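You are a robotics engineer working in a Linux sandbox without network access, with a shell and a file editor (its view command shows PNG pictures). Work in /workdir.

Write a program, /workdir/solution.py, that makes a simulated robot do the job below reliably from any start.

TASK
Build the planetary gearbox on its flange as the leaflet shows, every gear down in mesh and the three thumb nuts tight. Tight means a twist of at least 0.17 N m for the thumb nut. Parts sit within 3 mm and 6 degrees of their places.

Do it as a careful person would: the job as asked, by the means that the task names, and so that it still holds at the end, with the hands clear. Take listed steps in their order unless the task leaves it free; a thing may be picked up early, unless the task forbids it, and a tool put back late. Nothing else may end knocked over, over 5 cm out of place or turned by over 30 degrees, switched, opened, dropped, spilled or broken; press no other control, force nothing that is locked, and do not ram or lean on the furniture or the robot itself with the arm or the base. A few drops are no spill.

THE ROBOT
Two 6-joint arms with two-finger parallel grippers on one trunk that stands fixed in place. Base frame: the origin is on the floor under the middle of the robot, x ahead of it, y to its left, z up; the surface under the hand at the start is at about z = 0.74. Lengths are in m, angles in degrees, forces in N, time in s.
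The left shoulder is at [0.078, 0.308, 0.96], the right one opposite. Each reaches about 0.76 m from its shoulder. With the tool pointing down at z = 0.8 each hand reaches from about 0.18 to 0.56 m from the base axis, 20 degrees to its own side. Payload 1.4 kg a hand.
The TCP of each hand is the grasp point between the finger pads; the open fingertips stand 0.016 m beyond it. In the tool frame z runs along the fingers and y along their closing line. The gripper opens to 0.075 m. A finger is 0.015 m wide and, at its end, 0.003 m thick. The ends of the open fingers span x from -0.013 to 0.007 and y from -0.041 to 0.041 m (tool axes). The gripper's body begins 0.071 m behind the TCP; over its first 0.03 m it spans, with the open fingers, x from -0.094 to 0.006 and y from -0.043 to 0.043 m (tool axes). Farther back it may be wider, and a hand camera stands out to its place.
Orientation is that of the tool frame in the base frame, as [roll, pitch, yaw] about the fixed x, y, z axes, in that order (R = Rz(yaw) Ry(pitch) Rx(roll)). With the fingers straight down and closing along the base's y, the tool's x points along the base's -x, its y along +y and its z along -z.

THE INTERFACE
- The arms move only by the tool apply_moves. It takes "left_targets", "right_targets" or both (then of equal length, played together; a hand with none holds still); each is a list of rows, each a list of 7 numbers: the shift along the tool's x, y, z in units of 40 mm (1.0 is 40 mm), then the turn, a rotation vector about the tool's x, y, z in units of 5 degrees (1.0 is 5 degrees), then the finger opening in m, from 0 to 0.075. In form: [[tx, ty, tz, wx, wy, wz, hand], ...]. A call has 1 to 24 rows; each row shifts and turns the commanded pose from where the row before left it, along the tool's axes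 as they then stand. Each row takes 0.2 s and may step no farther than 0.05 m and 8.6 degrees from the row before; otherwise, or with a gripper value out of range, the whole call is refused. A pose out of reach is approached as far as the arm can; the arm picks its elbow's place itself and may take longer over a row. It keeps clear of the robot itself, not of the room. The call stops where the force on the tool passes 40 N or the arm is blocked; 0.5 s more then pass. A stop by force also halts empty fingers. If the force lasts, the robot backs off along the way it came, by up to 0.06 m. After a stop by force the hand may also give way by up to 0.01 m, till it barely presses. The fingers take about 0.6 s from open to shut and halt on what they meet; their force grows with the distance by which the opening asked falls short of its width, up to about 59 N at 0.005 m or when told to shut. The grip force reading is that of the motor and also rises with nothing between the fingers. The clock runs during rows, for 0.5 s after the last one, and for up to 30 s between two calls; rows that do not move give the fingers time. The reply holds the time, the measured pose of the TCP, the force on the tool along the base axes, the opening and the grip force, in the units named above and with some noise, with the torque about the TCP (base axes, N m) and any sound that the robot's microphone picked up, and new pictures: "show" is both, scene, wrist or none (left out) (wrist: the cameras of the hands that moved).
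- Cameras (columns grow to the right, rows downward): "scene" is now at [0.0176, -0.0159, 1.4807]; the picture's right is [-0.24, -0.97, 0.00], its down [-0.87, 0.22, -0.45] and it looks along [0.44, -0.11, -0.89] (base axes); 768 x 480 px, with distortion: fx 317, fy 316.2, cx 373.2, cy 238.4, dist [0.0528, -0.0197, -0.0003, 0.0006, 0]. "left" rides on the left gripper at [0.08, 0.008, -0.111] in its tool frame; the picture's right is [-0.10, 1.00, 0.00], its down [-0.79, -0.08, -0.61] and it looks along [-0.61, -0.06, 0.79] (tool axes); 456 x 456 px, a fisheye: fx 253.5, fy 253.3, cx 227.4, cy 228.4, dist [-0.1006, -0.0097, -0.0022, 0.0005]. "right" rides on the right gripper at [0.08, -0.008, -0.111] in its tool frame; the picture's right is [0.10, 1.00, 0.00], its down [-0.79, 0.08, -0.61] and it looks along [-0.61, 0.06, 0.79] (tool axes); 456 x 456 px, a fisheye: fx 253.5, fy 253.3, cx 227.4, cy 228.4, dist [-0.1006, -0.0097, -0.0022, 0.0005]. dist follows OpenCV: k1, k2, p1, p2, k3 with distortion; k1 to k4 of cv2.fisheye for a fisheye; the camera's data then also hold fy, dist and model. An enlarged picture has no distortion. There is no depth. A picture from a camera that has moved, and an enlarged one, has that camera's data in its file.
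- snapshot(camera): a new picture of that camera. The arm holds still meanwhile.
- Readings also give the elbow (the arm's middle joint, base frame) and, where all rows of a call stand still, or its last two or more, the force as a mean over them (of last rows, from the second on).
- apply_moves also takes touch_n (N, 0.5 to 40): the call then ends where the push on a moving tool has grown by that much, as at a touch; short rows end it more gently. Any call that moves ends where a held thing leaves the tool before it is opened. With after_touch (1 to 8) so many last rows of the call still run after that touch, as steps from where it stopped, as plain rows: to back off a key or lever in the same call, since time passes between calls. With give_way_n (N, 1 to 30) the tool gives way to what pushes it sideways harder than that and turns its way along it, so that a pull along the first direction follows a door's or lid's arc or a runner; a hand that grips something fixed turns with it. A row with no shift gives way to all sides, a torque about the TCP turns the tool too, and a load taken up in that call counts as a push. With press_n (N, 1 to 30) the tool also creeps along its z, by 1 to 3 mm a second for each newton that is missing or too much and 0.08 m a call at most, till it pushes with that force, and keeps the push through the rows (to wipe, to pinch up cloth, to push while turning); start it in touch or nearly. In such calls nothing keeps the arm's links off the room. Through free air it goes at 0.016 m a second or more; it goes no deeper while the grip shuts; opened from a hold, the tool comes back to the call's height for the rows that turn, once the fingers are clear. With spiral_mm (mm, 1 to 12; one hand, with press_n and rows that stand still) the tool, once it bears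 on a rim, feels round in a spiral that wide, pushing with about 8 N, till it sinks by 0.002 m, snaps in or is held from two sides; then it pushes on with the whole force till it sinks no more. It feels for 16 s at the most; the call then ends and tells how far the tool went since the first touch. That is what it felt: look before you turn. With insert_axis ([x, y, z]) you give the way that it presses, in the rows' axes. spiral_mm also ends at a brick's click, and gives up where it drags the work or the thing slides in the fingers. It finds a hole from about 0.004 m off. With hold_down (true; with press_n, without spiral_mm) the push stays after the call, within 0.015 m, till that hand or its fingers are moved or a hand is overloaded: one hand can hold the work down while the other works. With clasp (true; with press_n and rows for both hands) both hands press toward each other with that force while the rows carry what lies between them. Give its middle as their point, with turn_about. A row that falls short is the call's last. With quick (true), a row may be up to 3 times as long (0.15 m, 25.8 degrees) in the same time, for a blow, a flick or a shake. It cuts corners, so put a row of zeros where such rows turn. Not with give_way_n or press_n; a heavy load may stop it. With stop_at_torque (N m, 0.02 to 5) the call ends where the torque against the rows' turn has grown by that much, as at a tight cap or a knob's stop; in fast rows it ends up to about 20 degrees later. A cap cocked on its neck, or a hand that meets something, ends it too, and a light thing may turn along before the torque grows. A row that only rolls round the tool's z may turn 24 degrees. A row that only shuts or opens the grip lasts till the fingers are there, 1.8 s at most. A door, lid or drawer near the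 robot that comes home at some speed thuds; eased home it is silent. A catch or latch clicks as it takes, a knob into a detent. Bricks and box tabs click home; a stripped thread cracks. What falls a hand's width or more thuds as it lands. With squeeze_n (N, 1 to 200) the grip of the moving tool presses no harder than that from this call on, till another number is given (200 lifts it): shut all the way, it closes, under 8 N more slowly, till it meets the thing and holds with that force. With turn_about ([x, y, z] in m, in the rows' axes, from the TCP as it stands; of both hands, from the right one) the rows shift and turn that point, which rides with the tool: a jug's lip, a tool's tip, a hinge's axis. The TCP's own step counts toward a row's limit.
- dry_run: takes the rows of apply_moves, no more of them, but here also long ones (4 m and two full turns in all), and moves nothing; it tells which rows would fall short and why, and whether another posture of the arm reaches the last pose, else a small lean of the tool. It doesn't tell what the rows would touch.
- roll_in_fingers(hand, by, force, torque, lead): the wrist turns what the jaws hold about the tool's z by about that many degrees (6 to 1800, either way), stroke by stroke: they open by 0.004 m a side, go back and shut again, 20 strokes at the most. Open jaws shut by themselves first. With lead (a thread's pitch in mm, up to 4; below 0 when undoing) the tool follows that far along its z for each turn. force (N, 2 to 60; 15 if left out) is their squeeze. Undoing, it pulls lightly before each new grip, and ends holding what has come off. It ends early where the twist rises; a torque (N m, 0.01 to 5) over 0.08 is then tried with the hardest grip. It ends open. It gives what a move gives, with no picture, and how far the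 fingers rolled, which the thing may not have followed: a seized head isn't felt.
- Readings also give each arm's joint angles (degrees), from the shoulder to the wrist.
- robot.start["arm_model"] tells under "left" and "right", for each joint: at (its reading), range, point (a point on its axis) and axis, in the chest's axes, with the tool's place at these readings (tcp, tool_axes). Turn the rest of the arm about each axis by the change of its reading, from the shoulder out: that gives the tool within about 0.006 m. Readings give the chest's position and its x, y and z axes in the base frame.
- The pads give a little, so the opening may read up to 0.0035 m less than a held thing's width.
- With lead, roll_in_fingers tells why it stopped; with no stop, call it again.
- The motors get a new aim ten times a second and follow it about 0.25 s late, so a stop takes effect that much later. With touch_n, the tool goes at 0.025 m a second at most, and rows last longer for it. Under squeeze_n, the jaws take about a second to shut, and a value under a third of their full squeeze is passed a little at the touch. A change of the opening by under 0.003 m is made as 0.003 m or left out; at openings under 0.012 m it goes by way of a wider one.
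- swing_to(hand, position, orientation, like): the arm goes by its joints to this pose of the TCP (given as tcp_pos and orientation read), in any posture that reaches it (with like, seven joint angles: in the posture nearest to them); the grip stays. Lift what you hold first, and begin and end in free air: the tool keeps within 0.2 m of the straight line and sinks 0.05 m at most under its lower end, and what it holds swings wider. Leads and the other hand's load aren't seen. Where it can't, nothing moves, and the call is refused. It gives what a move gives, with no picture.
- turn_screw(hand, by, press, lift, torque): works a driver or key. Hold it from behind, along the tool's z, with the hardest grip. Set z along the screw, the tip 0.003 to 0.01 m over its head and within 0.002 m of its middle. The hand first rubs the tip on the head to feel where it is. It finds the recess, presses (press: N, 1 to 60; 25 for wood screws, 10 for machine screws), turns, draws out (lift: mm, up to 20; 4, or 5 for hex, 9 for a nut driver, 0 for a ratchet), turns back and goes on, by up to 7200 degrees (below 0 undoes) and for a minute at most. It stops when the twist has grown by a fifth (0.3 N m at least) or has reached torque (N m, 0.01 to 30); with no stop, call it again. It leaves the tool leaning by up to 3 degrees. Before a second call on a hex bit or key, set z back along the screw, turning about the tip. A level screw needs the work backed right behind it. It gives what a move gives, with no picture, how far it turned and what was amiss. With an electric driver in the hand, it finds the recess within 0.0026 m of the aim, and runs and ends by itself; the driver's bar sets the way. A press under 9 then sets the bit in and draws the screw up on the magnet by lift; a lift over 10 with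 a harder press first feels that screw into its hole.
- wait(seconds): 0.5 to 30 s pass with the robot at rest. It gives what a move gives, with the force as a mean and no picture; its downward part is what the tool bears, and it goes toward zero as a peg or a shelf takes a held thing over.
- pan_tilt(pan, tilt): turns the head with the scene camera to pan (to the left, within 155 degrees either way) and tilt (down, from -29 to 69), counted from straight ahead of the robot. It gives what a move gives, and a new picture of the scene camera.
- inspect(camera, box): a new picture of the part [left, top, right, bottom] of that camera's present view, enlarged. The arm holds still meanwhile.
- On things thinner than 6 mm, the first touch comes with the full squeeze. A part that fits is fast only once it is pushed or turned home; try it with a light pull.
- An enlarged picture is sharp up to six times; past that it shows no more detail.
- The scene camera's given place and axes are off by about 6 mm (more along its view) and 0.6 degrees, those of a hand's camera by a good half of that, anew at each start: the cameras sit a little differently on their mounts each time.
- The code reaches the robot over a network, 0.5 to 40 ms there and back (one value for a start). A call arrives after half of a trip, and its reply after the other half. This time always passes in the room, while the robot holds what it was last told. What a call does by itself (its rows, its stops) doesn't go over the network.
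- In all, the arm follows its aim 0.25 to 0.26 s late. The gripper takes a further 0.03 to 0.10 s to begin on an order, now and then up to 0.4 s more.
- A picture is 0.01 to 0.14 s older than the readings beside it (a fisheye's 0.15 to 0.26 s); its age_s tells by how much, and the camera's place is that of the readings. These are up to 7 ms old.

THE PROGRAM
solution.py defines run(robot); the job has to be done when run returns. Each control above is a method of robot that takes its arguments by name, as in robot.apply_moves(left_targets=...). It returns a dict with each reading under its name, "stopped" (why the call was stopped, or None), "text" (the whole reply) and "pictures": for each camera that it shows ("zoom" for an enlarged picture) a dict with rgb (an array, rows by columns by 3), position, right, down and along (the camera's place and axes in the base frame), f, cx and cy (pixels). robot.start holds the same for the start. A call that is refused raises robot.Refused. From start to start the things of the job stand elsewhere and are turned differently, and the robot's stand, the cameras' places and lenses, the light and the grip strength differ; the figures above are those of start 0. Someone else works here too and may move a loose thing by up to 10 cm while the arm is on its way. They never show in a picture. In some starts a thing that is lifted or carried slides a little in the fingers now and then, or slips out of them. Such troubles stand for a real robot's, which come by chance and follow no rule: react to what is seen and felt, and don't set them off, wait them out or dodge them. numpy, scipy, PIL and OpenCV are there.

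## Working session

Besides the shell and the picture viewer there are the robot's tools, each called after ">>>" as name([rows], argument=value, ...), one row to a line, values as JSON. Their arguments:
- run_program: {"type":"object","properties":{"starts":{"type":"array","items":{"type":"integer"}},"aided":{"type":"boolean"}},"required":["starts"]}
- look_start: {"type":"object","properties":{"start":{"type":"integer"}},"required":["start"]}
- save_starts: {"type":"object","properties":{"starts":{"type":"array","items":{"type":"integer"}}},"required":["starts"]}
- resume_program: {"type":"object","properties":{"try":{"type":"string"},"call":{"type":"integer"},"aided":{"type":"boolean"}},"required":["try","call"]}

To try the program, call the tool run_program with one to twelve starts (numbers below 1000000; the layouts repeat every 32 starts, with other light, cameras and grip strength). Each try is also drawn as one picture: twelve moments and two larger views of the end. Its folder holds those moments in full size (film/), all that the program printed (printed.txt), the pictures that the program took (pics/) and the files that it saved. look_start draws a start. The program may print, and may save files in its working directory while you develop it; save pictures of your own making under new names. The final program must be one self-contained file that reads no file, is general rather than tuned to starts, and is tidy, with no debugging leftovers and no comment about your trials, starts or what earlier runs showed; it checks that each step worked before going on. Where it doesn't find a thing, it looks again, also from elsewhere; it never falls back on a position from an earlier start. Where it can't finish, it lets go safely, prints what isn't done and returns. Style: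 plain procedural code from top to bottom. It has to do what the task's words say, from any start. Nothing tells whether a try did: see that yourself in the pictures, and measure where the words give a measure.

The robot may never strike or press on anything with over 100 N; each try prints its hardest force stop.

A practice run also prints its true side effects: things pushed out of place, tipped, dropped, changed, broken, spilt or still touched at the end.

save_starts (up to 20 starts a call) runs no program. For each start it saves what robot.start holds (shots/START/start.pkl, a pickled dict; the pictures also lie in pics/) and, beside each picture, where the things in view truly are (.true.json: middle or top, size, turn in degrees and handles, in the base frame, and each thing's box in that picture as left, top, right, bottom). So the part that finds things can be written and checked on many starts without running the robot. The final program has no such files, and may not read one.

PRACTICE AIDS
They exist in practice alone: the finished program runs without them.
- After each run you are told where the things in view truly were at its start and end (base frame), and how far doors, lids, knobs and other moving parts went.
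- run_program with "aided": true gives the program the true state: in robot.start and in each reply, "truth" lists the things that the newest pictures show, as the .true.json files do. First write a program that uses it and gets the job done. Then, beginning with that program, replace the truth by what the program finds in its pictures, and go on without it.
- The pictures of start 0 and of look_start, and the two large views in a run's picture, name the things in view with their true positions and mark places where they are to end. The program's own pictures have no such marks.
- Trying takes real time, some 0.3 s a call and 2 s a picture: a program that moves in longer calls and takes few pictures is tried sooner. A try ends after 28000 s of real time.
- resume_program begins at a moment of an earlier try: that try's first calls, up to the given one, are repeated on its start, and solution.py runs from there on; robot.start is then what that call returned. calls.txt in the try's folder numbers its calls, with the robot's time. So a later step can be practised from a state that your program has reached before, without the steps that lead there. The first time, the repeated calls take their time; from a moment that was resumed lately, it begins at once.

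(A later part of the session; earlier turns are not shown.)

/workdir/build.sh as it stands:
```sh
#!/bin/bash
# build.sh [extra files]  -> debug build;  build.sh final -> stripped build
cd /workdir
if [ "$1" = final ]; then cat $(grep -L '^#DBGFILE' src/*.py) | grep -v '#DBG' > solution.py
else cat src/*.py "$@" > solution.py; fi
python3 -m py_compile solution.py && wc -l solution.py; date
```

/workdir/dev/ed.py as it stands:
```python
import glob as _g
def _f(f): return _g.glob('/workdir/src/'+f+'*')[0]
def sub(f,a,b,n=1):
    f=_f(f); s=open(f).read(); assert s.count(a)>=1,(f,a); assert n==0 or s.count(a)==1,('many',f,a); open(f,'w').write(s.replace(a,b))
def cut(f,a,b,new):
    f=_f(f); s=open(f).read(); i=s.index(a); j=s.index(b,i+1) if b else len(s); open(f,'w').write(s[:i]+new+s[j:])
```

```bash
cd /workdir && cat src/70_handle.py
```

```text
# ---------------------------------------------------------------- taking, moving and putting down

def allowed(across, height, tilt, yaw):
    return np.array([across, across, height, tilt * DEG, tilt * DEG, yaw * DEG])


def set_grip(arm, opening):
    """Moves the fingers and waits till they are still."""
    relax(arm, 5, opening)
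    for _ in range(3):
        if abs(arm["width"] - opening) < 1.5 or (opening == 0 and arm["squeeze"] > 25):
            break
        relax(arm, 3)


def rise(arm, height):
    for share in (1, 0.7, 0.4, 0.2):
        if go_straight(arm, shifted(tool_now(arm), share * height * UP), 9):
            break
    relax(arm)


def forget(thing):
    """Notes that a part has to be looked for anew, first round where it was last."""
    for arm in arms.values():
        if arm["held"] is thing:
            thing["T"], arm["held"] = true_pose(arm, arm["a moment ago"]) @ arm["hold"], None
    if thing["kind"] != "flange":
        things[:] = [other for other in things if other is not thing]
        work["lost"].append(thing)
        scene["empty"] += [(thing["kind"], middle_of(thing))] * (thing["where"] in ("table", "work"))


def lose(thing, why):
    forget(thing)
    raise RuntimeError(f"the {thing['kind']} {why}")


def stands(thing):
    return thing["where"] == "table" and tilt_of(thing["T"]) < DEG


def turned_over(kind, T):
    return T @ frame(2 * WAIST[kind] * UP, np.diag([1, -1, -1]))


def fit_closely(view, kind, T, radius, bodies):
    """Fits a part that lies about at T, trying it with either face up, turned about its axis and tipped a little."""
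    group, loose, waist, fits = [(SHAPES[kind], np.eye(4))], allowed(8, 5, 10, 10), frame(WAIST[kind] * UP), []
    for U, handicap in ((T, 0), (turned_over(kind, T), 0.02))[:1 if kind == "planet" else 2]:
        poses = spun(U, PERIOD.get(kind, 0) / 2 * DEG, min(7.5 * DEG, 3.5 / SIZE[kind]))
        U = search([view], group, poses, disc_of_shifts(radius, 2), 2, loose, bodies, 4)[0]
        for tip in [np.zeros(3)] + [polar(12 * DEG, way) for way in np.arange(4) * 90 * DEG]:
            V = U @ waist @ frame(R=turn(tip)) @ inverse(waist)
            V, support, _ = refine([view], group, V, V, loose, bodies, 2.5)
            fits.append(((support - handicap - 0.35) * len(visible_edges(view, group, V, bodies)[0]) ** 0.5, V))
    U = max(fits, key=lambda fit: fit[0])[1]
    U, support, _ = refine([view], group, U, U, loose, bodies)
    return (turned_over(kind, U) if kind == "planet" and U[2, 2] < -0.1 else U), support


def find_loose(arm, thing):
    """Measures a thing that is not held, whether it stands on the table or not. Returns its pose as the hand sees it."""
    kind = thing["kind"]
    if stands(thing):
        view = locate(arm, thing, 8 if arm["landmark"] is thing else 14) or locate(arm, thing, 35)
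        if view is None:
            lose(thing, "is not where it was")
        # A ring's two faces can only be told apart from above.
        if kind not in ("flange", "planet", "red") and (kind != "ring" or tool_now(arm)[2, 2] < -np.cos(22 * DEG)):
            faces = (view["seen at"], turned_over(kind, view["seen at"]))
            up, down = (refine([view], group_of(thing), U, U, allowed(3, 3, 2, 5), neighbours(thing))[1] for U in faces)
            trace("FACE", up, down)  #DBG
            if down > up + (-0.06 if kind in ("nut", "bush") else 0.04):
                thing["T"] = resting_pose(kind, thing["T"][:3, 3], turned_over(kind, thing["T"])[:3, :3])
                raise RuntimeError(f"the {kind} lies upside down")
        return level(view["seen at"]) @ frame((view["seen at"][2, 3] - TABLE) * UP)
    view = look(arm, middle_of(thing), max(SIZE[kind], HEIGHT[kind] * 0.6) + 14)
    T, support = fit_closely(view, kind, thing["T"], 12, neighbours(thing))
    period = PERIOD.get(kind, 0.01) * DEG
    T = T @ upright(yaw=round(yaw_of(inverse(T) @ thing["T"]) / period) * period)
    trace("find", thing["kind"], support, difference(T, thing["T"]) / SC, "tilt", tilt_of(T) / DEG)  #DBG
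    trace_fit(view, group_of(thing), T, neighbours(thing), support, "find")  #DBG
    if support < LEAST_SUPPORT:
        lose(thing, "is not where it was")
    thing["T"] = T
    return T


def above(arm, T, thing, gap):
    """The pose T raised till the fingertips are gap higher than a thing's top, or as far as the arm can."""
    top = apply(thing["T"], SHAPES[thing["kind"]]["skin"])[:, 2].max()
    lift = top + gap - apply(T, PAD)[2]
    for inward in [*range(0, 100, 10), -15, -30]:
        U = shifted(T, lift * UP - polar(inward, bearing(arm, T[:3, 3])))
        if reachable(arm, U) is not None:
            return U
    raise RuntimeError(f"the {thing['kind']} is out of reach")


def close_on(arm, thing, G):
    """Brings the open fingers round a thing at the grip G and shuts them."""
    kind = thing["kind"]
    roomy = clearance(thing["T"] @ G, opening_for(kind, 8, G), obstacles(thing["T"][:3, 3])) > 5
    opening = opening_for(kind, 8 if roomy else min(5, room_round(thing)), G)
    travel(arm, above(arm, thing["T"] @ G, thing, 12), opening)
    tilt = tilt_of(thing["T"])
    seen_at = find_loose(arm, thing)
    if abs(tilt_of(seen_at) - tilt) > 20 * DEG:
        raise RuntimeError(f"the {kind} lies otherwise than it seemed")
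    T = seen_at @ G
    if norm((T - tool_now(arm))[:2, 3]) > 2.5:
        go_straight(arm, above(arm, T, thing, 7), 8)
    high = 0.0
    for _ in range(2):
        # Far out, the shoulder's friction can hold the hand up by some millimetres.
        if not go_straight(arm, shifted(T, -0.7 * min(high, 10) * UP), 6):
            raise RuntimeError(f"the hand could not get down to the {kind}")
        relax(arm)
        high = tool_now(arm)[2, 3] - T[2, 3]
        if high < 5:
            break
    if high < 8:
        settle(arm, T, PAD, allowed(1.8, 1.1, 1.2, 3))
    if tool_now(arm)[2, 3] - T[2, 3] > 4:
        raise RuntimeError(f"the fingers landed on something by the {kind}")
    set_grip(arm, 0)
    trace("grip", kind, "width", arm["width"], "squeeze", arm["squeeze"], difference(tool_now(arm), T) / SC)  #DBG
    if abs(arm["width"] - width_at(kind, G)) > 4:
        set_grip(arm, max(opening, min(OPEN, arm["width"] + 6)))
        raise RuntimeError(f"the fingers did not close on the {kind}")
    return seen_at


def take(arm, thing, G):
    seen_at = close_on(arm, thing, G)
    # The pads draw the part to the middle between them and set it parallel to them.
    off = inverse(tool_now(arm)) @ seen_at @ G
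    arm["hold"] = frame((off[0, 3], 0, off[2, 3]), turn((0, turn_vector(off[:3, :3])[1], 0))) @ inverse(G)
    height = max(30, STUD_TOP + 8 - apply(seen_at, SHAPES[thing["kind"]]["skin"])[:, 2].min() + TABLE) if thing["where"] == "work" else 30
    arm["held"], arm["landmark"], thing["where"] = thing, None, "hand"
    rise(arm, height)
    check_hold(arm)


def check_grip(arm):
    if arm["width"] < EMPTY:
        lose(arm["held"], "slipped out of the fingers")


def check_hold(arm):
    """Measures how the held part sits in the fingers. Returns whether it could be made out."""
    check_grip(arm)
    thing, tool = arm["held"], tool_now(arm)
    kind = thing["kind"]
    thing["T"] = before = tool @ arm["hold"]
    view = look(arm, middle_of(thing), max(SIZE[kind], HEIGHT[kind] * 0.6) + 6)
    view = dict(view, blockers=view["blockers"][:1])
    others = neighbours(thing)
    poses = spun(before, 2 * DEG, 2 * DEG)
    T, support, _ = search([view], group_of(thing), poses, disc_of_shifts(2.5, 0.8), 0.8, allowed(2, 2, 2, 4), others, tries=2)
    if support < LEAST_SUPPORT + 0.15:
        pivot = tool @ frame(PAD - 5 * UP)
        swung = [pivot @ frame(R=turn((0, a, 0))) @ inverse(pivot) @ before for a in np.arange(-20, 21, 5) * DEG]
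        poses = [V for U in swung for V in spun(U, 10 * DEG * (kind in PERIOD), 5 * DEG)]
        wide = search([view], group_of(thing), poses, disc_of_shifts(8, 1.6, (-6, -3, 0, 3)), 1.6, allowed(4, 3, 4, 5), others, tries=4)
        T, support = wide[:2] if wide[1] > support + 0.03 else (T, support)
    if kind not in PERIOD:
        T = T @ upright(yaw=yaw_of(inverse(T) @ before))
    trace("hold", kind, "sup", support, "change", difference(T, before) / SC, "tilt", tilt_of(T) / DEG)  #DBG
    trace_fit(view, group_of(thing), T, others, support, "hold")  #DBG
    if support > LEAST_SUPPORT - 0.1:
        thing["T"], arm["hold"] = T, inverse(tool) @ T
    return support > LEAST_SUPPORT - 0.1


def lower(arm, T, stride, swing=None, entry=np.inf):
    """Lowers the hand toward T stride by stride, pressing lightly where it is held up. Returns how far above T it ends.

    With swing it also wiggles the held part there, round in a circle and so far about its axis; less so at the entry's height."""
    stuck = 0
    while True:
        check_grip(arm)
        left = tool_now(arm)[2, 3] - T[2, 3]
        if left < 0.5 or (left < 2.3 and stuck) or stuck >= (2 if swing is None else 3 if left > entry - 2 else 5):
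            return left
        goal = shifted(T, max(left - (min(5 + stuck, 7) if stuck else stride), -3.5) * UP)
        path = straight_path(arm, shifted(T, left * UP), goal, arm["now"], 4)
        if path and stuck > 1:
            for a in np.arange(10) * 45 * DEG:
                d = np.r_[polar(1.0, a), 0, 0, swing * np.sin(a)] * stuck * (a < 400 * DEG)
                q = joints_for(arm, nudged(goal @ arm["hold"], d) @ inverse(arm["hold"]), path[-1])
                path += [] if q is None else [q, q]
        if path is None or drive(arm, path, free=False):
            raise RuntimeError("the hand was stopped on its way down")
        gained = left - (tool_now(arm)[2, 3] - T[2, 3])
        stuck = stuck + 1 if gained < 0.45 * min(stride, left + 1, 5) else 0
        trace("   lower", "left", float(left - gained), "stuck", stuck, difference(tool_now(arm) @ arm["hold"], T @ arm["hold"])[[0, 1, 3, 4, 5]] / SC[[0, 1, 3, 4, 5]], "F", arm["force"])  #DBG


def let_go(arm, where, room):
    thing = arm["held"]
    thing["T"], thing["where"], arm["held"] = tool_now(arm) @ arm["hold"], where, None
    set_grip(arm, opening_for(thing["kind"], room))
    return thing


def put_down(arm, S):
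    kind = arm["held"]["kind"]
    travel(arm, shifted(S @ inverse(arm["hold"]), 22 * UP))
    known = check_hold(arm)
    T = S @ inverse(arm["hold"])
    if reachable(arm, T) is None or lowest(T, arm["width"]) < 0.5:
        underside = apply(arm["held"]["T"], SHAPES[kind]["skin"])[:, 2].min()
        T = shifted(tool_now(arm), -min(lowest(tool_now(arm), arm["width"]) - 1, underside - TABLE) * UP)
    go_straight(arm, shifted(T, (9 if known else 18) * UP), 6)
    lower(arm, shifted(T, -10 * UP), 6)
    relax(arm)
    thing = let_go(arm, "table", 6)
    thing["T"] = level(S) if tilt_of(S) < LEEWAY[kind] * DEG else S
    rise(arm, HEIGHT[kind] - GRIP[kind][2] + 20)
    find_loose(arm, thing)


def set_aside(arm):
    """Puts what the hand holds down at a free place, upright if the hand can lean that far."""
    thing = arm["held"]
    check_hold(arm)
    G = inverse(arm["hold"])
    lean = np.arctan2(-G[2, 0], -G[2, 2])
    for share in (1, 0.5, 0):
        for _, p in free_places(thing):
            points = obstacles(p)
            for twist in np.array([0, 30, -30, 60, -60, 90, -90]) * DEG:
                S = resting_pose(thing["kind"], p, (tool_pose(p, bearing(arm, p) + twist, share * lean) @ arm["hold"])[:3, :3])
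                T = shifted(S @ G, np.clip(2 - lowest(S @ G, OPEN), 0, 5) * UP)
                if pose_cost(arm, T, opening_for(thing["kind"], 6), points, {}) < 10 and can_work_at(arm, T, 30):
                    return put_down(arm, S)
    raise RuntimeError(f"no free place was found for the {thing['kind']}")


def look_first(arm, thing, G):
    travel(arm, above(arm, thing["T"] @ G, thing, 35), OPEN)
    find_loose(arm, thing)


def plan_shift(thing, hands):
    seats = [(cost, upright(*p, yaw + yaw_of(thing["T"]))) for cost, p in free_places(thing) for yaw in np.arange(0, 360, 30) * DEG]
    plan = tilt_of(thing["T"]) < 15 * DEG and plan_transfer(thing, seats, (-28, -20, -10) + MOVING_LEANS, False, hands)
    for brush in (0, 1, 5, 9):
        plan = plan or plan_righting(thing, hands, brush)
    return plan


def shift_thing(thing):
    """Moves a thing to a free place from which it can better be built in, or first a part that keeps the hand from it."""
    p = middle_of(thing)
    arm = nearest_arm(p)
    under_camera = p - polar(150 * (distance_from(arm, p) > 600), bearing(arm, p))
    close = [other for other in things if stands(other) and other["kind"] in STEPS and other is not thing
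             and distance_to_way(middle_of(other), p, under_camera) < SIZE[other["kind"]] + SIZE[thing["kind"]] + 16]
    for moved in [thing] + close:
        plan = plan_shift(moved, HANDS)
        if plan:
            look_first(plan[0], moved, plan[1])
            plan = plan_shift(moved, [plan[0]["hand"]])
        if plan:
            break
    else:
        lose(thing, "can't be got at")
    thing, (arm, G, S) = moved, plan
    trace("SHIFT", thing["kind"], arm["hand"], thing["T"][:2, 3], "to", S[:2, 3], "lean", tilt_of(G @ frame(R=POINTING_DOWN)) / DEG, "tilt", tilt_of(thing["T"]) / DEG, "to", tilt_of(S) / DEG)  #DBG
    take(arm, thing, G)
    put_down(arm, S)
    thing["moves"] += 1


def draw_flange():
    """Draws the flange over the table to the work spot by its foremost stud."""
    flange, options, known = the("flange")[0], [], {}
    way, points = (work["spot"] - flange["T"][:3, 3]), obstacles(flange["T"][:3, 3])
    for arm in arms.values():
        for G, lean in grips("flange", MOVING_LEANS, False):
            G = shifted(G, STAGE_HEIGHT * len(the("ring", "stack")) * UP + HEIGHT["cover"] / 2 * len(the("cover", "stack")) * UP)
            T = flange["T"] @ G
            ahead = unit(way[:2]) @ unit((apply(T, PAD) - flange["T"][:3, 3])[:2])
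            cost = pose_cost(arm, T, opening_for("flange", 8), points, known) + 6 * (1 - ahead) + (lean / (30 * DEG)) ** 2 + whim()
            options.append((cost + 2 * (1 - abs(np.cos(heading_of(T) - np.arctan2(way[1], way[0])))), arm["hand"], G))
    for cost, hand, G in sorted(options, key=lambda option: option[0]):
        arm = arms[hand]
        if cost == np.inf:
            raise RuntimeError("the flange is out of reach")
        if can_work_at(arm, flange["T"] @ G, 90) and reachable(arm, shifted(flange["T"] @ G, unit(way) * min(norm(way), 90))) is not None:
            break
    trace("DRAW", hand, flange["T"][:2, 3], "to", work["spot"][:2], "lean", tilt_of(G @ frame(R=POINTING_DOWN)) / DEG)  #DBG
    close_on(arm, flange, G)
    held_at = tool_now(arm)
    for _ in range(int(norm(way) / 30) + 3):
        way, begin = work["spot"] - flange["T"][:3, 3], tool_now(arm)
        stud = apply(begin, PAD) - flange["T"][:3, 3]
        if (norm(way) < 22 and handy(flange["T"][:3, 3], 5)) or abs(way[:2] @ unit(stud[:2])) < 4:
            break
        goal = frame(np.r_[begin[:2, 3] + (unit(way) * min(norm(way), 40))[:2], held_at[2, 3]], held_at[:3, :3])
        arrived = pull_to(arm, goal)
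        move_thing(flange, shifted(flange["T"], (tool_now(arm) - begin)[:3, 3] * [1, 1, 0]))
        fit_drawn_flange(arm, flange)
        if not arrived:
            break
    relax(arm, 4)
    regain_aim(arm)
    set_grip(arm, opening_for("flange", 8))
    rise(arm, STUD_TOP - GRIP["flange"][1] + 15)
    set_landmark(arm, flange, 8, 10 * DEG)
    find_loose(arm, flange)


def pull_to(arm, T):
    """Moves toward T against a load, letting the aim run ahead of the joints by as much as it takes. Returns whether it got there."""
    most, distances = np.array([5, 6, 8, 20, 20, 10]) * DEG, [np.inf] * 10
    for _ in range(18):
        left = difference(T, tool_now(arm))
        distances.append(norm(left[:2]))
        if distances[-1] < 4:
            return True
        if distances[-11] - distances[-1] < 2:
            break
        left[:2] *= min(1, 9 / norm(left[:2]))
        q = joints_for(arm, nudged(tool_now(arm), left), arm["now"])
        if q is None:
            break
        aim = arm["now"] + (arm["aim"] + q - 2 * arm["now"]).clip(-most, most)
        if room_to_trunk(arm, aim) < BERTH / 2:
            break
        if send(arm, [(aim + arm["aim"]) / 2, aim, aim]):
            raise RuntimeError("the flange would not slide")
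        trace("   pull", difference(T, tool_now(arm)) / SC, "lead", (arm["aim"] - arm["now"]) / DEG)  #DBG
    return False


def fit_drawn_flange(arm, flange):
    view = look(arm, middle_of(flange), 90)
    stud = frame(apply(tool_now(arm), PAD))
    swung = [U @ inverse(stud) @ flange["T"] for U in spun(stud, 55 * DEG, 3.5 * DEG)]
    T, support, _ = search([view], group_of(flange), swung, disc_of_shifts(24, 3.5), 3.5, allowed(20, 4, 3, 20))
    trace("drawn", support, T[:3, 3], "tilt", tilt_of(T) / DEG)  #DBG
    trace_fit(view, group_of(flange), T, [], support)  #DBG
    if support > 0.45:
        move_thing(flange, level(T))
```

```bash
cd /workdir && cat src/80_build.py src/85_nuts.py
```

```text
# ---------------------------------------------------------------- building the gearbox

STEPS = ["bush", "blue", "ring"] + ["planet"] * 3 + ["orange", "ring"] + ["planet"] * 3 + ["red", "cover"] + ["nut"] * 3
# The height of a part's underside above the table at home in the first stage (a nut's at the thread), and how deep it goes in.
HOME = {"bush": 10.4, "blue": 6.0, "ring": 20.0, "planet": 36.0, "orange": 38.0, "red": 62.0, "cover": 72.0, "nut": 92.0}
DEPTH = {"bush": 9.6, "blue": 22.0, "planet": 16.0, "orange": 16.0, "red": 18.0}
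TURNS_FREELY = ("bush", "blue", "nut")
ORANGE_TEETH = 15 * DEG


def next_kind():
    return (STEPS + [None])[len(stack())]


def top_carrier():
    carriers = the("blue", "stack") + the("orange", "stack")
    return carriers[-1] if carriers else None


def meshed_planet(carrier, ring, third):
    """The pose of a planet on one of a carrier's pins with its teeth in the gaps of a ring's."""
    way, gap = yaw_of(carrier) + third, yaw_of(ring)
    return upright(*apply(carrier, polar(PIN_RADIUS, third))[:2], ring[2, 3] + HOME["planet"] - HOME["ring"], 3 * gap - 2 * way)


def seats_for(kind):
    """All poses in which the next part of this kind is at home, and how far above them it first meets the work."""
    F, rings = the("flange")[0]["T"], the("ring", "stack")
    centre = shifted(F, HOME[kind] * UP)
    if kind == "planet":
        taken_pins = [planet["third"] for planet in the("planet", "stack") if planet["carrier"] is top_carrier()]
        homes = [meshed_planet(top_carrier()["T"], rings[-1]["T"], third) for third in THIRDS if third not in taken_pins]
    elif kind in ("orange", "red"):
        teeth = 4 * yaw_of(top_carrier()["T"]) - 3 * yaw_of(rings[-1]["T"]) + 15 * DEG - ORANGE_TEETH * (kind == "orange")
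        homes = [upright(*top_carrier()["T"][:2, 3], centre[2, 3], teeth)]
    elif kind == "nut":
        studs = [centre @ frame(polar(STUD_RADIUS, third)) for third in THIRDS]
        homes = [S for S in studs if all(norm((S - nut["T"])[:2, 3]) > 20 for nut in the("nut", "stack"))]
    elif kind == "blue":
        homes = [upright(*the("bush")[0]["T"][:2, 3], centre[2, 3])]
    else:
        homes = [shifted(centre, STAGE_HEIGHT * len(rings) * (kind == "ring") * UP)]
    step = 10 if kind in TURNS_FREELY else 120 if kind in ("ring", "cover") else 30
    seats = [S @ upright(yaw=yaw * DEG) for S in homes for yaw in range(0, 360, step)]
    return seats, DEPTH.get(kind, TABLE + STUD_TOP - seats[0][2, 3])


def nearest_seat(kind, T):
    seats, depth = seats_for(kind)
    S = min(seats, key=lambda S: norm((S - T)[:2, 3]) + abs(wrap(yaw_of(S) - yaw_of(T))) / DEG / 10)
    return (upright(*S[:3, 3], yaw_of(T)) if kind in TURNS_FREELY else S), depth


def see_work(arm, view=None):
    """Measures the flange and how the top carrier stands. Returns the view, and what takes the model's frame to the hand's."""
    flange = the("flange")[0]
    view = locate(arm, flange, 4 if arm["landmark"] is flange else 10, view) or locate(arm, flange, 30)
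    if view is None:
        raise RuntimeError("the flange is not where it was")
    local = view["seen at"] @ inverse(flange["T"])
    carrier = top_carrier()
    if carrier and not the("cover", "stack"):
        planets = [planet for planet in the("planet", "stack") if planet["carrier"] is carrier]
        others = [(SHAPES[thing["kind"]], local @ thing["T"]) for thing in [flange] + stack() if not any(thing is own for own in [carrier] + planets)]
        group = [(SHAPES[carrier["kind"]], np.eye(4))] + [(HUB, inverse(carrier["T"]) @ planet["T"]) for planet in planets]
        poses = spun(local @ carrier["T"], 24 * DEG, 2 * DEG)
        fit, support, _ = search([view], group, poses, disc_of_shifts(1, 0.7), 0.8, allowed(0.5, 0.3, 0.4, 1.5), others, 2)
        trace("   carrier", support, difference(inverse(local) @ fit, carrier["T"]) / SC)  #DBG
        trace_fit(view, group, fit, others, support)  #DBG
        if support > 0.4:
            fit = inverse(local) @ fit
            carrier["T"] = upright(*fit[:2, 3], carrier["T"][2, 3], yaw_of(fit))
            for planet in planets:
                planet["T"] = meshed_planet(carrier["T"], the("ring", "stack")[-1]["T"], planet["third"])
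    return view, local


def aim_at_seat(arm, near):
    """Looks at the work and the held part. Returns the tool's pose with that part at home, the seat, and its depth."""
    thing = arm["held"]
    if not check_hold(arm):
        raise RuntimeError(f"the {thing['kind']} can't be made out in the fingers")
    local = see_work(arm)[1]
    S, depth = nearest_seat(thing["kind"], near)
    return local @ S @ inverse(arm["hold"]), S, depth


def over_work(arm, T):
    """The pose T raised till the hand and its load clear the studs, and drawn in if the arm can't get that high."""
    lift = max(0, STUD_TOP + 16 - lowest(T, arm["width"], load_boxes(arm))) * UP
    for inward in range(0, 100, 10):
        U = shifted(T, lift - polar(inward, bearing(arm, T[:3, 3])))
        if reachable(arm, U) is not None:
            return U
    raise RuntimeError("the work is out of reach")


def line_up(arm, S, offset):
    """Brings the held part just over its seat, so that turning the shoulder alone takes it in. Returns as aim_at_seat."""
    T, S, depth = aim_at_seat(arm, S)
    underside = arm["hold"][:3, 3]
    for _ in range(4):
        entry = shifted(T, depth * UP + offset)
        q = joints_for(arm, entry, arm["now"])
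        if q is None:
            raise RuntimeError("the work is out of reach")
        hover = true_pose(arm, q - np.eye(6)[1] * 5.5 / distance_from(arm, entry[:3, 3]))
        miss = difference(hover, tool_now(arm))
        if norm(miss[:2]) > 3 or abs(miss[2]) > 3 or norm(miss[3:]) > 2 * DEG:
            if miss[2] < -25:
                go_straight(arm, shifted(hover, -miss[2] * 0.8 * UP), 8, hold=0)
            if not go_straight(arm, hover, 7):
                raise RuntimeError("the hand could not get down to the work")
            relax(arm)
            T, S, depth = aim_at_seat(arm, S)
        elif settle(arm, entry, underside, allowed(0.45, 0.45, 0.9, 0.45 if arm["held"]["kind"] in ("ring", "cover") else 1.5), 1) > 2:
            T, S, depth = aim_at_seat(arm, S)
        else:
            break
    return T, S, depth


def dip(arm, T):
    """Turns the shoulder alone till the tool would be as low as T."""
    drop = (tool_now(arm)[2, 3] - T[2, 3]) / -jacobian(arm, arm["now"])[2, 1]
    aims = [leading_aim(arm, arm["now"] + np.eye(6)[1] * drop * share, np.eye(6)[1]) for share in (0.2, 0.5, 0.8, 1, 1, 1)]
    if send(arm, aims):
        raise RuntimeError("the hand was stopped on its way down")


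def note_built(thing, S):
    thing["T"], thing["where"] = S, "stack"
    if thing["kind"] == "planet":
        thing["carrier"] = top_carrier()
        thing["third"] = min(THIRDS, key=lambda third: norm((apply(top_carrier()["T"], polar(PIN_RADIUS, third)) - S[:3, 3])[:2]))
    things[:] = [other for other in things if other is not thing] + [thing]


def fit_in(arm, S):
    """Puts the held part on its seat and lets go."""
    kind = arm["held"]["kind"]
    travel(arm, over_work(arm, S @ inverse(arm["hold"])))
    felt = np.zeros(3)
    for offset in [np.zeros(3)] * 3 + [polar(0.8, way * DEG) for way in (0, 180, 90, 270)]:
        T, S, depth = line_up(arm, S, felt + offset)
        sight = (tool_now(arm) @ arm["mount"])[:3, 3] - (T @ arm["hold"])[:3, 3] - depth * UP
        dip(arm, shifted(T, (depth - 3) * UP))
        trace("   dipped", float(tool_now(arm)[2, 3] - T[2, 3] - depth), difference(tool_now(arm) @ arm["hold"], T @ arm["hold"]) / SC)  #DBG
        left = lower(arm, T, 7 if depth < 25 else 12, (0.5 if kind in ("ring", "cover") else 2.5) * DEG, depth)
        trace("FIT", kind, "left", float(left), "of", float(depth))  #DBG
        if left < (4.5 if kind in ("bush", "planet", "orange", "red") else 2.5):
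            break
        if abs(left - depth) < 3.5:
            # Pictures misjudge mostly the distance along the line of sight, and the height of the touch shows by how much.
            felt = sight / sight[2] * np.clip(left - depth + 0.2, -1.5, 1.8)
        relax(arm)
        go_straight(arm, shifted(T, (depth + 6) * UP), 6)
        relax(arm)
    else:
        raise RuntimeError(f"the {kind} would not go in")
    relax(arm)
    thing = let_go(arm, "work", 3.5)
    note_built(thing, S)
    go_straight(arm, shifted(T, 8 * UP), 5, hold=0)
    go_straight(arm, over_work(arm, T), 10)
    relax(arm)
    return thing


def check_seated(arm, thing):
    """Makes sure that a part that was just built in is down on its seat."""
    view, local = see_work(arm)
    kind = thing["kind"]
    others = [(SHAPES[other["kind"]], local @ other["T"]) for other in the("flange") + stack() if other is not thing]
    poses = spun(local @ thing["T"], {"blue": 20, "orange": 16, "planet": 10, "red": 15}.get(kind, 0) * DEG, 4 * DEG)
    T, support, _ = search([view], group_of(thing), poses, disc_of_shifts(2.5, 1.2, np.arange(-3, 20.0, 1.5)), 1.2, allowed(1, 5, 1.5, 3), others)
    off = difference(inverse(local) @ T, thing["T"])
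    trace("SEATED", kind, "sup", support, off / SC)  #DBG
    trace_fit(view, group_of(thing), T, others, support, "seated")  #DBG
    if support < LEAST_SUPPORT - 0.12:
        lose(thing, "is not in its place")
    if off[2] > 4.5:
        thing["T"], thing["where"] = inverse(local) @ T, "work"
        raise RuntimeError(f"the {kind} is not down in its place")
    thing["T"] = nudged(thing["T"], off * [1, 1, 0, 0, 0, kind in PERIOD])


def plan_building(kind, parts, hands=HANDS):
    seats, depth = seats_for(kind)
    for thing in parts:
        leans = BUILDING_LEANS if stands(thing) else (-16, -8) + BUILDING_LEANS
        plan = plan_transfer(thing, [(0, S) for S in seats], leans, True, hands, depth + 14)
        if plan:
            return (thing, *plan)
    return None


def build_next():
    """Does one piece of the next step: builds its part in, or else moves it to where that can be done."""
    kind = next_kind()
    parts = the(kind, "work") or sorted(the(kind, "table"), key=lambda thing: min(distance_from(arm, thing["T"][:3, 3]) for arm in builders()))
    if not parts:
        raise RuntimeError(f"no {kind} was found")
    plan = plan_building(kind, parts)
    if plan:
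        thing, arm, G, _ = plan
        look_first(arm, thing, G)
        plan = plan_building(kind, [thing], [arm["hand"]])
        parts = [thing]
    if not plan or (whim() > 6.5 and stands(parts[0])):
        return shift_thing(parts[0])
    thing, arm, G, S = plan
    trace("BUILD", len(stack()), kind, arm["hand"], thing["T"][:2, 3], "lean", tilt_of(G @ frame(R=POINTING_DOWN)) / DEG, "twist", wrap(heading_of(S @ G) - bearing(arm, S[:3, 3])) / DEG)  #DBG
    take(arm, thing, G)
    check_seated(arm, fit_in(arm, S))


# ---------------------------------------------------------------- screwing the nuts down

PITCH, NUT_DOWN = 0.8, 87.0
FULL_TWIST = 105 * DEG
TIGHT = 0.3  # N m


def at_nut(arm, p, twist):
    """The tool's pose for turning the nut whose underside is at p, facing away from the arm's foot by twist."""
    return tool_pose(p + 6.0 * UP, bearing(arm, p) + twist) @ frame(-PAD)


def stroke(arm, p, twist, to, press=0.0):
    """Turns the hand round the nut at p from one twist to another. Returns the reading of the torque against it."""
    path = [arm["now"]]
    for share in eased(int(abs(to - twist) / (7.5 * DEG))):
        path.append(joints_for(arm, at_nut(arm, p, twist + (to - twist) * share), path[-1]))
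        if path[-1] is None:
            raise RuntimeError("a nut is out of reach")
    if drive(arm, path[1:], free=not press, press=press):
        raise RuntimeError("the hand was stopped at a nut")
    trace("   stroke %.0f" % ((to - twist) / DEG), (difference(tool_now(arm), at_nut(arm, p, to)) / SC)[[0, 1, 2, 5]], "lead", (arm["aim"] - arm["now"]) / DEG, "M", float(arm["moment"][2]), "F", arm["force"])  #DBG
    return arm["moment"][2]


def see_nut(arm, nut, p):
    """Finds a nut near p. Returns its place, and its height above the table, which the stud's tip in its bore shows."""
    view, group = look(arm, p + 8 * UP, 24), [(SHAPES["nut"], np.eye(4))]
    T, support, _ = search([view], group, [frame(p)], disc_of_shifts(10, 1), 1, allowed(4, 1, 0.7, 3))
    tip, tip_support, _ = search([view], [(TIP, np.eye(4))], [T @ frame(13.5 * UP)], np.outer(np.arange(-4, 4, 0.25), T[:3, 2]), 0.3,
                                 allowed(0.15, 3, 0.1, 0.1), [(SHAPES["nut"], T)])
    trace_fit(view, group, T, [], support, "nut")  #DBG
    trace_fit(view, [(TIP, np.eye(4))], tip, [(SHAPES["nut"], T)], tip_support, "tip")  #DBG
    trace("NUT height", float(STUD_TOP - (inverse(T) @ tip)[2, 3]), "sup", support, tip_support, T[:3, 3] - p, [(t["centre"], t["yaw"]) for t in CUR["truth"] or [] if t["name"] == "gearbox flange"])  #DBG
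    if support < 0.35 or tip_support < 0.45:
        lose(nut, "can't be made out on its stud")
    return T[:3, 3], STUD_TOP - (inverse(T) @ tip)[2, 3]


def tighten(arm, p, friction):
    """Turns the gripped nut in small steps, bearing down so that the gearbox stays put. Returns the last twist, and whether it got tight."""
    twist, torques = FULL_TWIST, [0.0]
    while twist > -FULL_TWIST + 12 * DEG and np.mean(torques[-2:]) < TIGHT:
        step = (12 if max(torques[-2:]) < 0.09 else 4) * DEG
        torques.append(stroke(arm, p, twist, twist - step, np.clip(10 + 35 * max(torques), 10, 19)) - friction)
        twist -= step
    return twist, np.mean(torques[-2:]) >= TIGHT


def screw_down(nut):
    """Runs a nut down its thread stroke by stroke, and tightens it."""
    p = nut["T"][:3, 3]
    able = [arm for arm in arms.values() if all(can_work_at(arm, at_nut(arm, p, twist), 8, 0) for twist in (-FULL_TWIST, 0, FULL_TWIST))]
    if not able:
        raise RuntimeError("a nut is out of reach")
    arm = min(able, key=lambda arm: abs(distance_from(arm, p) - 350))
    trace("SCREW", arm["hand"], p, float(distance_from(arm, p)))  #DBG
    travel(arm, over_work(arm, at_nut(arm, p, FULL_TWIST)), opening_for("nut", 10))
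    p = apply(see_work(arm)[1], nut["T"][:3, 3])
    floor = p[2] - (nut["T"][2, 3] - TABLE)
    if not go_straight(arm, at_nut(arm, p, FULL_TWIST), 6):
        raise RuntimeError("the hand could not get down to a nut")
    readings, highest = nut.setdefault("readings", []), np.inf
    for _ in range(20):
        relax(arm)
        p, height = see_nut(arm, nut, p)
        # A glint on the stud can pass for its tip, so the nut is never taken to be much higher than its turns have left it.
        height = min(height, highest)
        p[2], nut["T"][2, 3] = floor + height, TABLE + height
        if nut.get("tight"):
            break
        settle(arm, at_nut(arm, p, FULL_TWIST), PAD, allowed(1.2, 1.6, 0.9, 4))
        set_grip(arm, 0)
        if abs(arm["width"] - GRIP["nut"][3]) > 4:
            raise RuntimeError("the fingers did not close on a nut")
        friction = np.median(readings) if len(readings) > 2 else 0.1
        if height < NUT_DOWN + 0.45 or (readings and readings[-1] > friction + 0.14):
            twist, nut["tight"] = tighten(arm, p, friction)
        else:
            twist = max(-FULL_TWIST, FULL_TWIST - (height - NUT_DOWN - 0.2) / PITCH * 2 * np.pi)
            readings.append(stroke(arm, p, FULL_TWIST, twist, 8))
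        highest = height - PITCH * (FULL_TWIST - twist) / (2 * np.pi) + 0.2
        relax(arm)
        regain_aim(arm)
        set_grip(arm, opening_for("nut", 10))
        p = np.r_[apply(tool_now(arm), PAD)[:2], p[2]]
        if not nut.get("tight"):
            stroke(arm, p, twist, FULL_TWIST)
    rise(arm, 35)
    set_landmark(arm, the("flange")[0], 6, 8 * DEG)
    if not nut.get("tight"):
        raise RuntimeError("a nut would not get tight")
    if height > NUT_DOWN + 1.5:
        nut["tight"] = False
        raise RuntimeError("a nut jams before it is down")
```

```bash
cd /workdir && cat src/87_hunt.py src/90_run.py
```

```text
# ---------------------------------------------------------------- looking for parts that have dropped or been moved

def look_from(arm, p, heading, lean, height, back):
    """Takes the hand to a pose so far back from p, or as near to that as it can. Returns whether there was one."""
    way = bearing(arm, p)
    for inward in sorted(range(-100, 300, 20), key=abs):
        spot = p - polar(back, way + heading * DEG) - polar(inward, way)
        T = tool_pose((spot[0], spot[1], height), way + heading * DEG, lean * DEG)
        q = reachable(arm, T)
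        if q is not None and q[2] > 36 * DEG and clearance(T, OPEN, obstacles()) > 30:
            travel(arm, T, OPEN)
            return True
    return False


def known_bodies(view, p, local):
    """The shapes of the known things round p, with their poses as a view shows them."""
    bodies = []
    for thing in things:
        if thing["kind"] != "leaflet" and norm((thing["T"][:3, 3] - p)[:2]) < 170:
            T = local @ thing["T"]
            if thing["where"] != "stack" and thing["kind"] != "flange":
                fit, support, _ = search([view], group_of(thing), spun(T, 10 * DEG, 5 * DEG), disc_of_shifts(9, 2), 2, allowed(5, 3, 1, 8), tries=2)
                T = fit if support > LEAST_SUPPORT else T
            bodies.append((SHAPES[thing["kind"]], T))
    return bodies


def without(view, bodies):
    """The view with the edges that the bodies explain left out of its edge maps."""
    unexplained = np.ones((8,) + view["image"].shape[:2], np.uint8)
    for s, T in bodies:
        pixels, normals = pixels_and_normals(view, T, *visible_edges(view, [(s, np.eye(4))], T, [body for body in bodies if body[1] is not T]))
        for near in (-1, 0, 1):
            unexplained[((direction_of(normals) + near) % 8, *np.round(pixels).astype(int).T[::-1])] = 0
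    return dict({key: value for key, value in view.items() if isinstance(key, str)},
                unexplained=[cv2.erode(layer, np.ones((5, 5))) for layer in unexplained])


def could_lie(kind, T, floor, bodies):
    """Whether a part at T would be over the table, neither sunk into anything nor afloat, and not one of the bodies itself."""
    skin = apply(T, SHAPES[kind]["skin"])
    points, middle = np.vstack([skin, apply(T, SHAPES[kind]["points"])]), apply(T, UP * HEIGHT[kind] / 2)
    sunk = sum(inside(s, apply(inverse(U), points), 2).sum() + inside(SHAPES[kind], apply(inverse(T) @ U, s["points"]), 2).sum()
               for s, U in bodies) / len(points)
    borne = skin[:, 2].min() < floor + 9 or any(inside(s, apply(inverse(U), points), -7).any() for s, U in bodies)
    apart = [middle - apply(U, UP * HEIGHT[kind] / 2) for s, U in bodies if s["kind"] == kind]
    twin = any(norm(d[:2]) < 0.9 * SIZE[kind] and abs(d[2]) < 0.7 * HEIGHT[kind] for d in apart)
    return skin[:, 2].min() > floor - 9 and sunk < 0.03 and borne and not twin and room_to_edge(middle) > 5 and not on_leaflet(middle)


def height_under(P, bodies, reach):
    """How high the highest broad piece of the bodies is within reach of each of the points P, counted from these."""
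    heights = np.zeros(len(P))
    for s, T in bodies:
        for x, y, bore, radius, _, high in s["tubes"] + [(0, 0, 0, 44, 0, 15)] * (s["kind"] == "cover"):
            top = apply(T, (x, y, high))
            away = norm((P - top)[:, :2])
            heights = np.maximum(heights, (top[2] - P[:, 2]) * (away < radius + reach) * (away >= bore - reach) * (radius > 5))
    return heights


def resting_places(kind, p, radius, step, top, bodies):
    """The shifts from p to where a part may have come to rest. A large one may hang on the studs, up to the height top."""
    shifts = disc_of_shifts(radius, step)
    low, high = (height_under(p + shifts, bodies, reach) for reach in (0, 0.8 * SIZE[kind]))
    layers = [low, (low + high) / 2, high] if SIZE[kind] < 25 else [np.minimum(z, 5 * high) for z in np.linspace(0, top, 7)]
    shifts = np.unique(np.vstack([shifts + np.outer(np.round(z / 4) * 4, UP) for z in layers]), axis=0)
    return shifts[room_to_edge(p + shifts) > 8]


def share_shown(view, kind, T, bodies):
    """How much of a part at T would be in the picture and not hidden."""
    group = [(SHAPES[kind], np.eye(4))]
    free = len(visible_edges(view, group, T, bodies)[0]) / max(1, len(visible_edges(dict(view, blockers=[]), group, T)[0]))
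    return free * in_picture(view, project(view, apply(T, SHAPES[kind]["skin"]))).mean()


def fit_anyhow(view, kind, p, radius, top, bodies):
    """Finds a part in any pose within radius of p, on the table or on other things."""
    group, step, best = [(SHAPES[kind], np.eye(4))], max(2.5, SIZE[kind] / 14), (None, 0)
    shifts = resting_places(kind, p, radius, step, top, bodies)
    if SIZE[kind] < 25:
        shifts = shifts[seen(view, p + shifts + 0.8 * HEIGHT[kind] * UP, bodies)]
    if len(shifts) == 0:
        return best
    view = without(view, bodies)
    for tilts, tries in (([0], 6), (np.arange(1, 5 if kind == "planet" else 9) * 22.5, 20 if SIZE[kind] > 25 else 40)):
        fits, tried = candidates([view], group, lying_poses(kind, p, tilts, 22.5), shifts, step, allowed(10, 80, 15, 15), bodies, tries), []
        for T, _, _ in sorted(fits, key=lambda fit: -fit[1]):
            waist = apply(T, WAIST[kind] * UP)
            fresh = not any(norm(waist - other) < 5 and abs(axis @ T[:3, 2]) > 0.96 for other, axis in tried)
            if len(tried) < 6 and fresh and share_shown(view, kind, T, bodies) > 0.35:
                tried.append((waist, T[:3, 2]))
                T, support = fit_closely(view, kind, T, 4, bodies)
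                if share_shown(view, kind, T, bodies) > 0.4 and could_lie(kind, T, p[2], bodies):
                    best = max(best, (T, support - 0.07 * tilt_of(T) / np.pi - 0.05 * false_leads(kind, T)), key=lambda fit: fit[1])
        if best[1] > LEAST_SUPPORT + 0.2:
            break
    return best


def fit_at_seats(view, kind, local, bodies):
    """Finds the next part to be built in on its seat, or on its way down to it."""
    seats, depth = seats_for(kind)
    homes = {S[:2, 3].round().tobytes(): S for S in seats}.values()
    shifts = disc_of_shifts(2.5, 1.2, np.arange(-6, depth + 4, 1.5))
    group, turning = [(SHAPES[kind], np.eye(4))], PERIOD.get(kind, 0) / 2 * DEG * (SIZE[kind] < 40)
    fits = [search([view], group, spun(local @ S, turning, 4 * DEG), shifts, 1.2, allowed(2, 5, 4, 3), bodies) for S in homes]
    return max(fits, key=lambda fit: fit[1])[:2]


def note_found(arm, kind, T, local):
    """Measures a part that was just found, and notes whether it is at home, on the table or on something else."""
    thing = add_thing(kind, T)
    thing["where"] = "work"
    try:
        thing["T"] = T = inverse(local) @ find_loose(arm, thing)
    except RuntimeError:
        return work["lost"].pop()
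    seat = nearest_seat(kind, T)[0] if kind == next_kind() else frame()
    if norm((T - seat)[:2, 3]) < 5 and T[2, 3] - seat[2, 3] < 5 and tilt_of(T) < 7 * DEG:
        note_built(thing, shifted(seat, min(0, T[2, 3] - seat[2, 3]) * (kind == "nut") * UP))
    elif apply(T, SHAPES[kind]["skin"])[:, 2].min() < TABLE + 7 and norm((middle_of(thing) - middle_of(the("flange")[0]))[:2]) > 55 + SIZE[kind]:
        thing["T"], thing["where"] = level(T) if tilt_of(T) < max(6 * DEG, 3 / SIZE[kind]) else T, "table"
    trace("FOUND", kind, thing["where"], T[:3, 3], "tilt", tilt_of(T) / DEG)  #DBG


def hunt(kind, p, radius, sides):
    """Looks with a hand's camera, from so many sides, for a missing part within radius of p."""
    arm = nearest_arm(p)
    flange, p = the("flange")[0], np.r_[p[:2], TABLE]
    by_work = norm((flange["T"][:3, 3] - p)[:2]) < radius + 70
    top = 20 if not by_work else STUD_TOP if SIZE[kind] > 25 else max([20] + [thing["T"][2, 3] + HEIGHT[thing["kind"]] - TABLE for thing in stack()])
    far = np.clip((distance_from(arm, p) - 470) / 220, 0, 1)
    # The first searches take only what is plain to see.
    enough = LEAST_SUPPORT + 0.05 + (0.14 if kind == "nut" else 0.06) * (work["setbacks"] < 3)
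    for heading, lean, back in ((0, 0, -40), (50, 15, 10), (-50, 25, 40))[:sides]:
        heading = heading * (1 - far / 2) + 10 * (whim() - whim())
        if missing(kind) and look_from(arm, p, heading, max(lean, 40 * far), 900 - 45 * far * (not by_work), back):
            local = see_work(arm)[1] if by_work else np.eye(4)
            view = look(arm, p + top / 2 * UP, radius + SIZE[kind])
            bodies = known_bodies(view, p, local)
            T, support = fit_at_seats(view, kind, local, bodies) if by_work and kind == next_kind() else (None, 0)
            if support < LEAST_SUPPORT + 0.1:
                T, support = fit_anyhow(view, kind, apply(local, p), radius, top, bodies)
            trace("HUNT", kind, p[:2], "top", top, "sup", support, *([] if T is None else [T[:3, 3], "tilt", tilt_of(T) / DEG]))  #DBG
            LOG.append(dict(kind="hunt", n=view["number"], pose=view["pose"], what=kind, p=p, radius=radius, top=top, bodies=[(s["kind"], U) for s, U in bodies], blockers=[(None, view["blockers"][0][1])], T=T, support=support))  #DBG
            if support > enough:
                note_found(arm, kind, T, local)


def find_again(robot):
    """After a setback, finds the parts again: round where one was lost, with the head's camera, then wherever that shows a likely patch."""
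    lost, work["lost"] = work["lost"], []
    for thing in lost:
        hunt(thing["kind"], middle_of(thing), 65, 1 if thing["where"] == "table" else 2)
    survey(robot)
    for arm in arms.values():
        if not arm["calibrated"]:
            calibrate(arm)
    for kind in GRIP:
        for p in scene["spots"].get(kind, [])[:4]:
            hunt(kind, p, 30, 1 + (work["setbacks"] > 1))
        for p in [middle_of(thing) for thing in lost if thing["kind"] == kind] + [middle_of(the("flange")[0])] if missing(kind) else ():
            hunt(kind, p, 80, 3)


# ---------------------------------------------------------------- the job

TROUBLES = (RuntimeError, ValueError, LookupError, cv2.error)


def survey(robot):
    """Finds all loose things anew with the head's camera, from up to three sides."""
    for arm in arms.values():
        park(arm)
        arm["landmark"] = None
    before = [thing for thing in things if stands(thing) and thing["kind"] not in ("flange", "leaflet")]
    things[:] = [thing for thing in things if not any(thing is old for old in before)]
    flange_seen = False
    for pan, tilt in ((0, 58), (12, 52), (-12, 64)):
        flange_seen |= read_survey(survey_views(robot, pan, tilt))
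        if flange_seen and not any(missing(kind) for kind in GRIP):
            break
    trace("SURVEY", flange_seen, "missing", {kind: missing(kind) for kind in COUNT if missing(kind)}, "lying", [(t["kind"], int(tilt_of(t["T"]) / DEG)) for t in things if tilt_of(t["T"]) > 0.1])  #DBG
    for old in before:
        same = [thing for thing in the(old["kind"]) if stands(thing) and norm((thing["T"] - old["T"])[:2, 3]) < 14]
        if same:
            same[0].update(old, T=upright(*old["T"][:3, 3], yaw_of(same[0]["T"])))
        elif missing(old["kind"]) and not taken(old["kind"], old["T"][:3, 3]):
            things.append(old)
    if not the("flange"):
        raise RuntimeError("the flange was not found")


def calibrate(arm):
    """Learns how the camera sits on the hand, then the arm's errors from looking at the flange from several sides."""
    flange = the("flange")[0]
    for aside in (0, 20, -20):
        travel(arm, tool_pose(out_from(arm, 330, arm["side"] * aside * DEG, 930), 0))
        if calibrate_mount(arm):
            break
    for heading, lean, height, back in ((0, 10, 905, 60), (0, 38, 900, 60), (65, 0, 890, 70), (0, 0, 890, 80), (-65, 0, 890, 70), (-20, 22, 920, 90)):
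        if look_from(arm, middle_of(flange), heading, lean, height, back):
            locate(arm, flange)
    arm["calibrated"] = True


def prepare_work_spot():
    """Does one piece of bringing the flange to where it can be built on. Returns whether it is there."""
    flange = the("flange")[0]
    p = flange["T"][:3, 3].copy()
    if work["spot"] is None:
        work["spot"] = choose_work_spot()
        trace("SPOT", work["spot"])  #DBG
    for thing in things:
        if thing["where"] == "work" and thing["kind"] != next_kind():
            shift_thing(thing)
            return False
    there = handy(p) and (stack() or norm(work["spot"] - p) < 45)
    if there:
        work["spot"] = p
    # Parts that lie close to the flange are easier to get at before the gearbox stands over them.
    if not there or (not stack() and work["setbacks"] < 3):
        loose, hinders = in_the_way([work["spot"]])
        for thing, hinder in zip(loose, hinders[0]):
            if hinder and thing["kind"] in GRIP:
                shift_thing(thing)
                return False
    if there:
        return True
    draw_flange()
    if norm(flange["T"][:3, 3] - p) < 6:
        work["spot"] = None
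        raise RuntimeError("the flange would not come nearer")
    return False


def free_hands():
    """Lifts the hands off whatever they were at, and puts down what they hold."""
    for arm in arms.values():
        if not arm["parked"]:
            regain_aim(arm)
            if arm["held"] and arm["width"] < EMPTY:
                forget(arm["held"])
            if not arm["held"] and arm["grip"] == 0:
                # Even shut fingers have room for a stud between them, and would lift the flange by it.
                set_grip(arm, np.clip(arm["width"] + 8, 14, OPEN))
            rise(arm, max(0, STUD_TOP + 12 - lowest(tool_now(arm), arm["width"], load_boxes(arm))))
            if arm["held"]:
                set_aside(arm)


def left_to_do():
    return ([f"build in the {kind}" for kind in STEPS[len(stack()):]]
            + ["tighten a nut"] * (COUNT["nut"] - sum(bool(nut.get("tight")) for nut in the("nut", "stack"))))


def do_next_piece(robot):
    if work["unsure"]:
        free_hands()
        find_again(robot)
        work["unsure"] = False
    checkpoint(robot)  #DBG
    if prepare_work_spot():
        if next_kind():
            build_next()
        else:
            screw_down(next(nut for nut in the("nut", "stack") if not nut.get("tight")))


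def run(robot):
    robot = Counting(robot)  #DBG
    things.clear()
    scene.update(lift=0.0, edges=None, spots={}, empty=[])
    work.update(spot=None, setbacks=0, unsure=True, lost=[])
    for hand in HANDS:
        if "STATE" in globals(): restore(robot, STATE); robot.calls = STATE_CALL; break  #DBG
        set_up_arm(robot, hand)
    for _ in range(150):
        count = len(left_to_do())
        if count == 0 or work["setbacks"] > 10:
            break
        try:
            do_next_piece(robot)
            work["setbacks"] *= len(left_to_do()) == count
        except (*TROUBLES, robot.Refused) as trouble:
            print("Setback:", trouble)
            trace("SETBACK", trouble, [line.split(", in ")[-1].split()[0] for line in traceback.format_exc().splitlines() if ", in " in line]); trace_end(robot)  #DBG
            work.update(setbacks=work["setbacks"] + 1, unsure=True)
    for _ in range(3):
        try:
            free_hands()
            for arm in arms.values():
                park(arm)
            break
        except (*TROUBLES, robot.Refused) as trouble:
            print("Setback:", trouble)
    print("Not done: " + ", ".join(left_to_do()) + "." if left_to_do() else "The gearbox is built and its nuts are tight.")
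```

```bash
cd /workdir && python3 - <<'E'
exec(open('/workdir/dev/ed.py').read())
sub('70','        if distances[-1] < 4:\n','        if distances[-1] < max(4, distances[10] / 4):\n')
sub('70','"""Moves toward T against a load, letting the aim run ahead of the joints by as much as it takes. Returns whether it got there."""','"""Moves toward T against a load, letting the aim run ahead of the joints by as much as it takes. Returns whether it got near."""')
E
./build.sh dev/main.py && cat dev/main.py && cat dev/l.sh
```

```text
2633 solution.py
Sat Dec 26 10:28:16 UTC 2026


_run = run


def run(robot):
    try:
        _run(robot)
    except Exception:
        trace(traceback.format_exc()); print(traceback.format_exc()[-500:])
    finally:
        trace_end(robot)
#!/bin/bash
# l.sh RUN START... : short log
r=$1; shift
for s in "$@"; do echo == $s; grep -E "${P:-BUILD|SHIFT|FIT|SEATED|stuck [3-9]|SPOT|DRAW|SCREW|SETBACK|SURVEY|HUNT|FOUND|Error|SLIPPED|STOP}" /workdir/runs/${r}_start$s/log.txt | grep -vE 'held thing left|SURVEY True missing \{\} lying \[\]|time limit' | sed -E "s/\['run', ('do_next_piece', )+/[/; s/'//g; s/ +/ /g; s/([0-9]{2})\.[0-9]*/\1/g" | cut -c1-${W:-150}; done
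```

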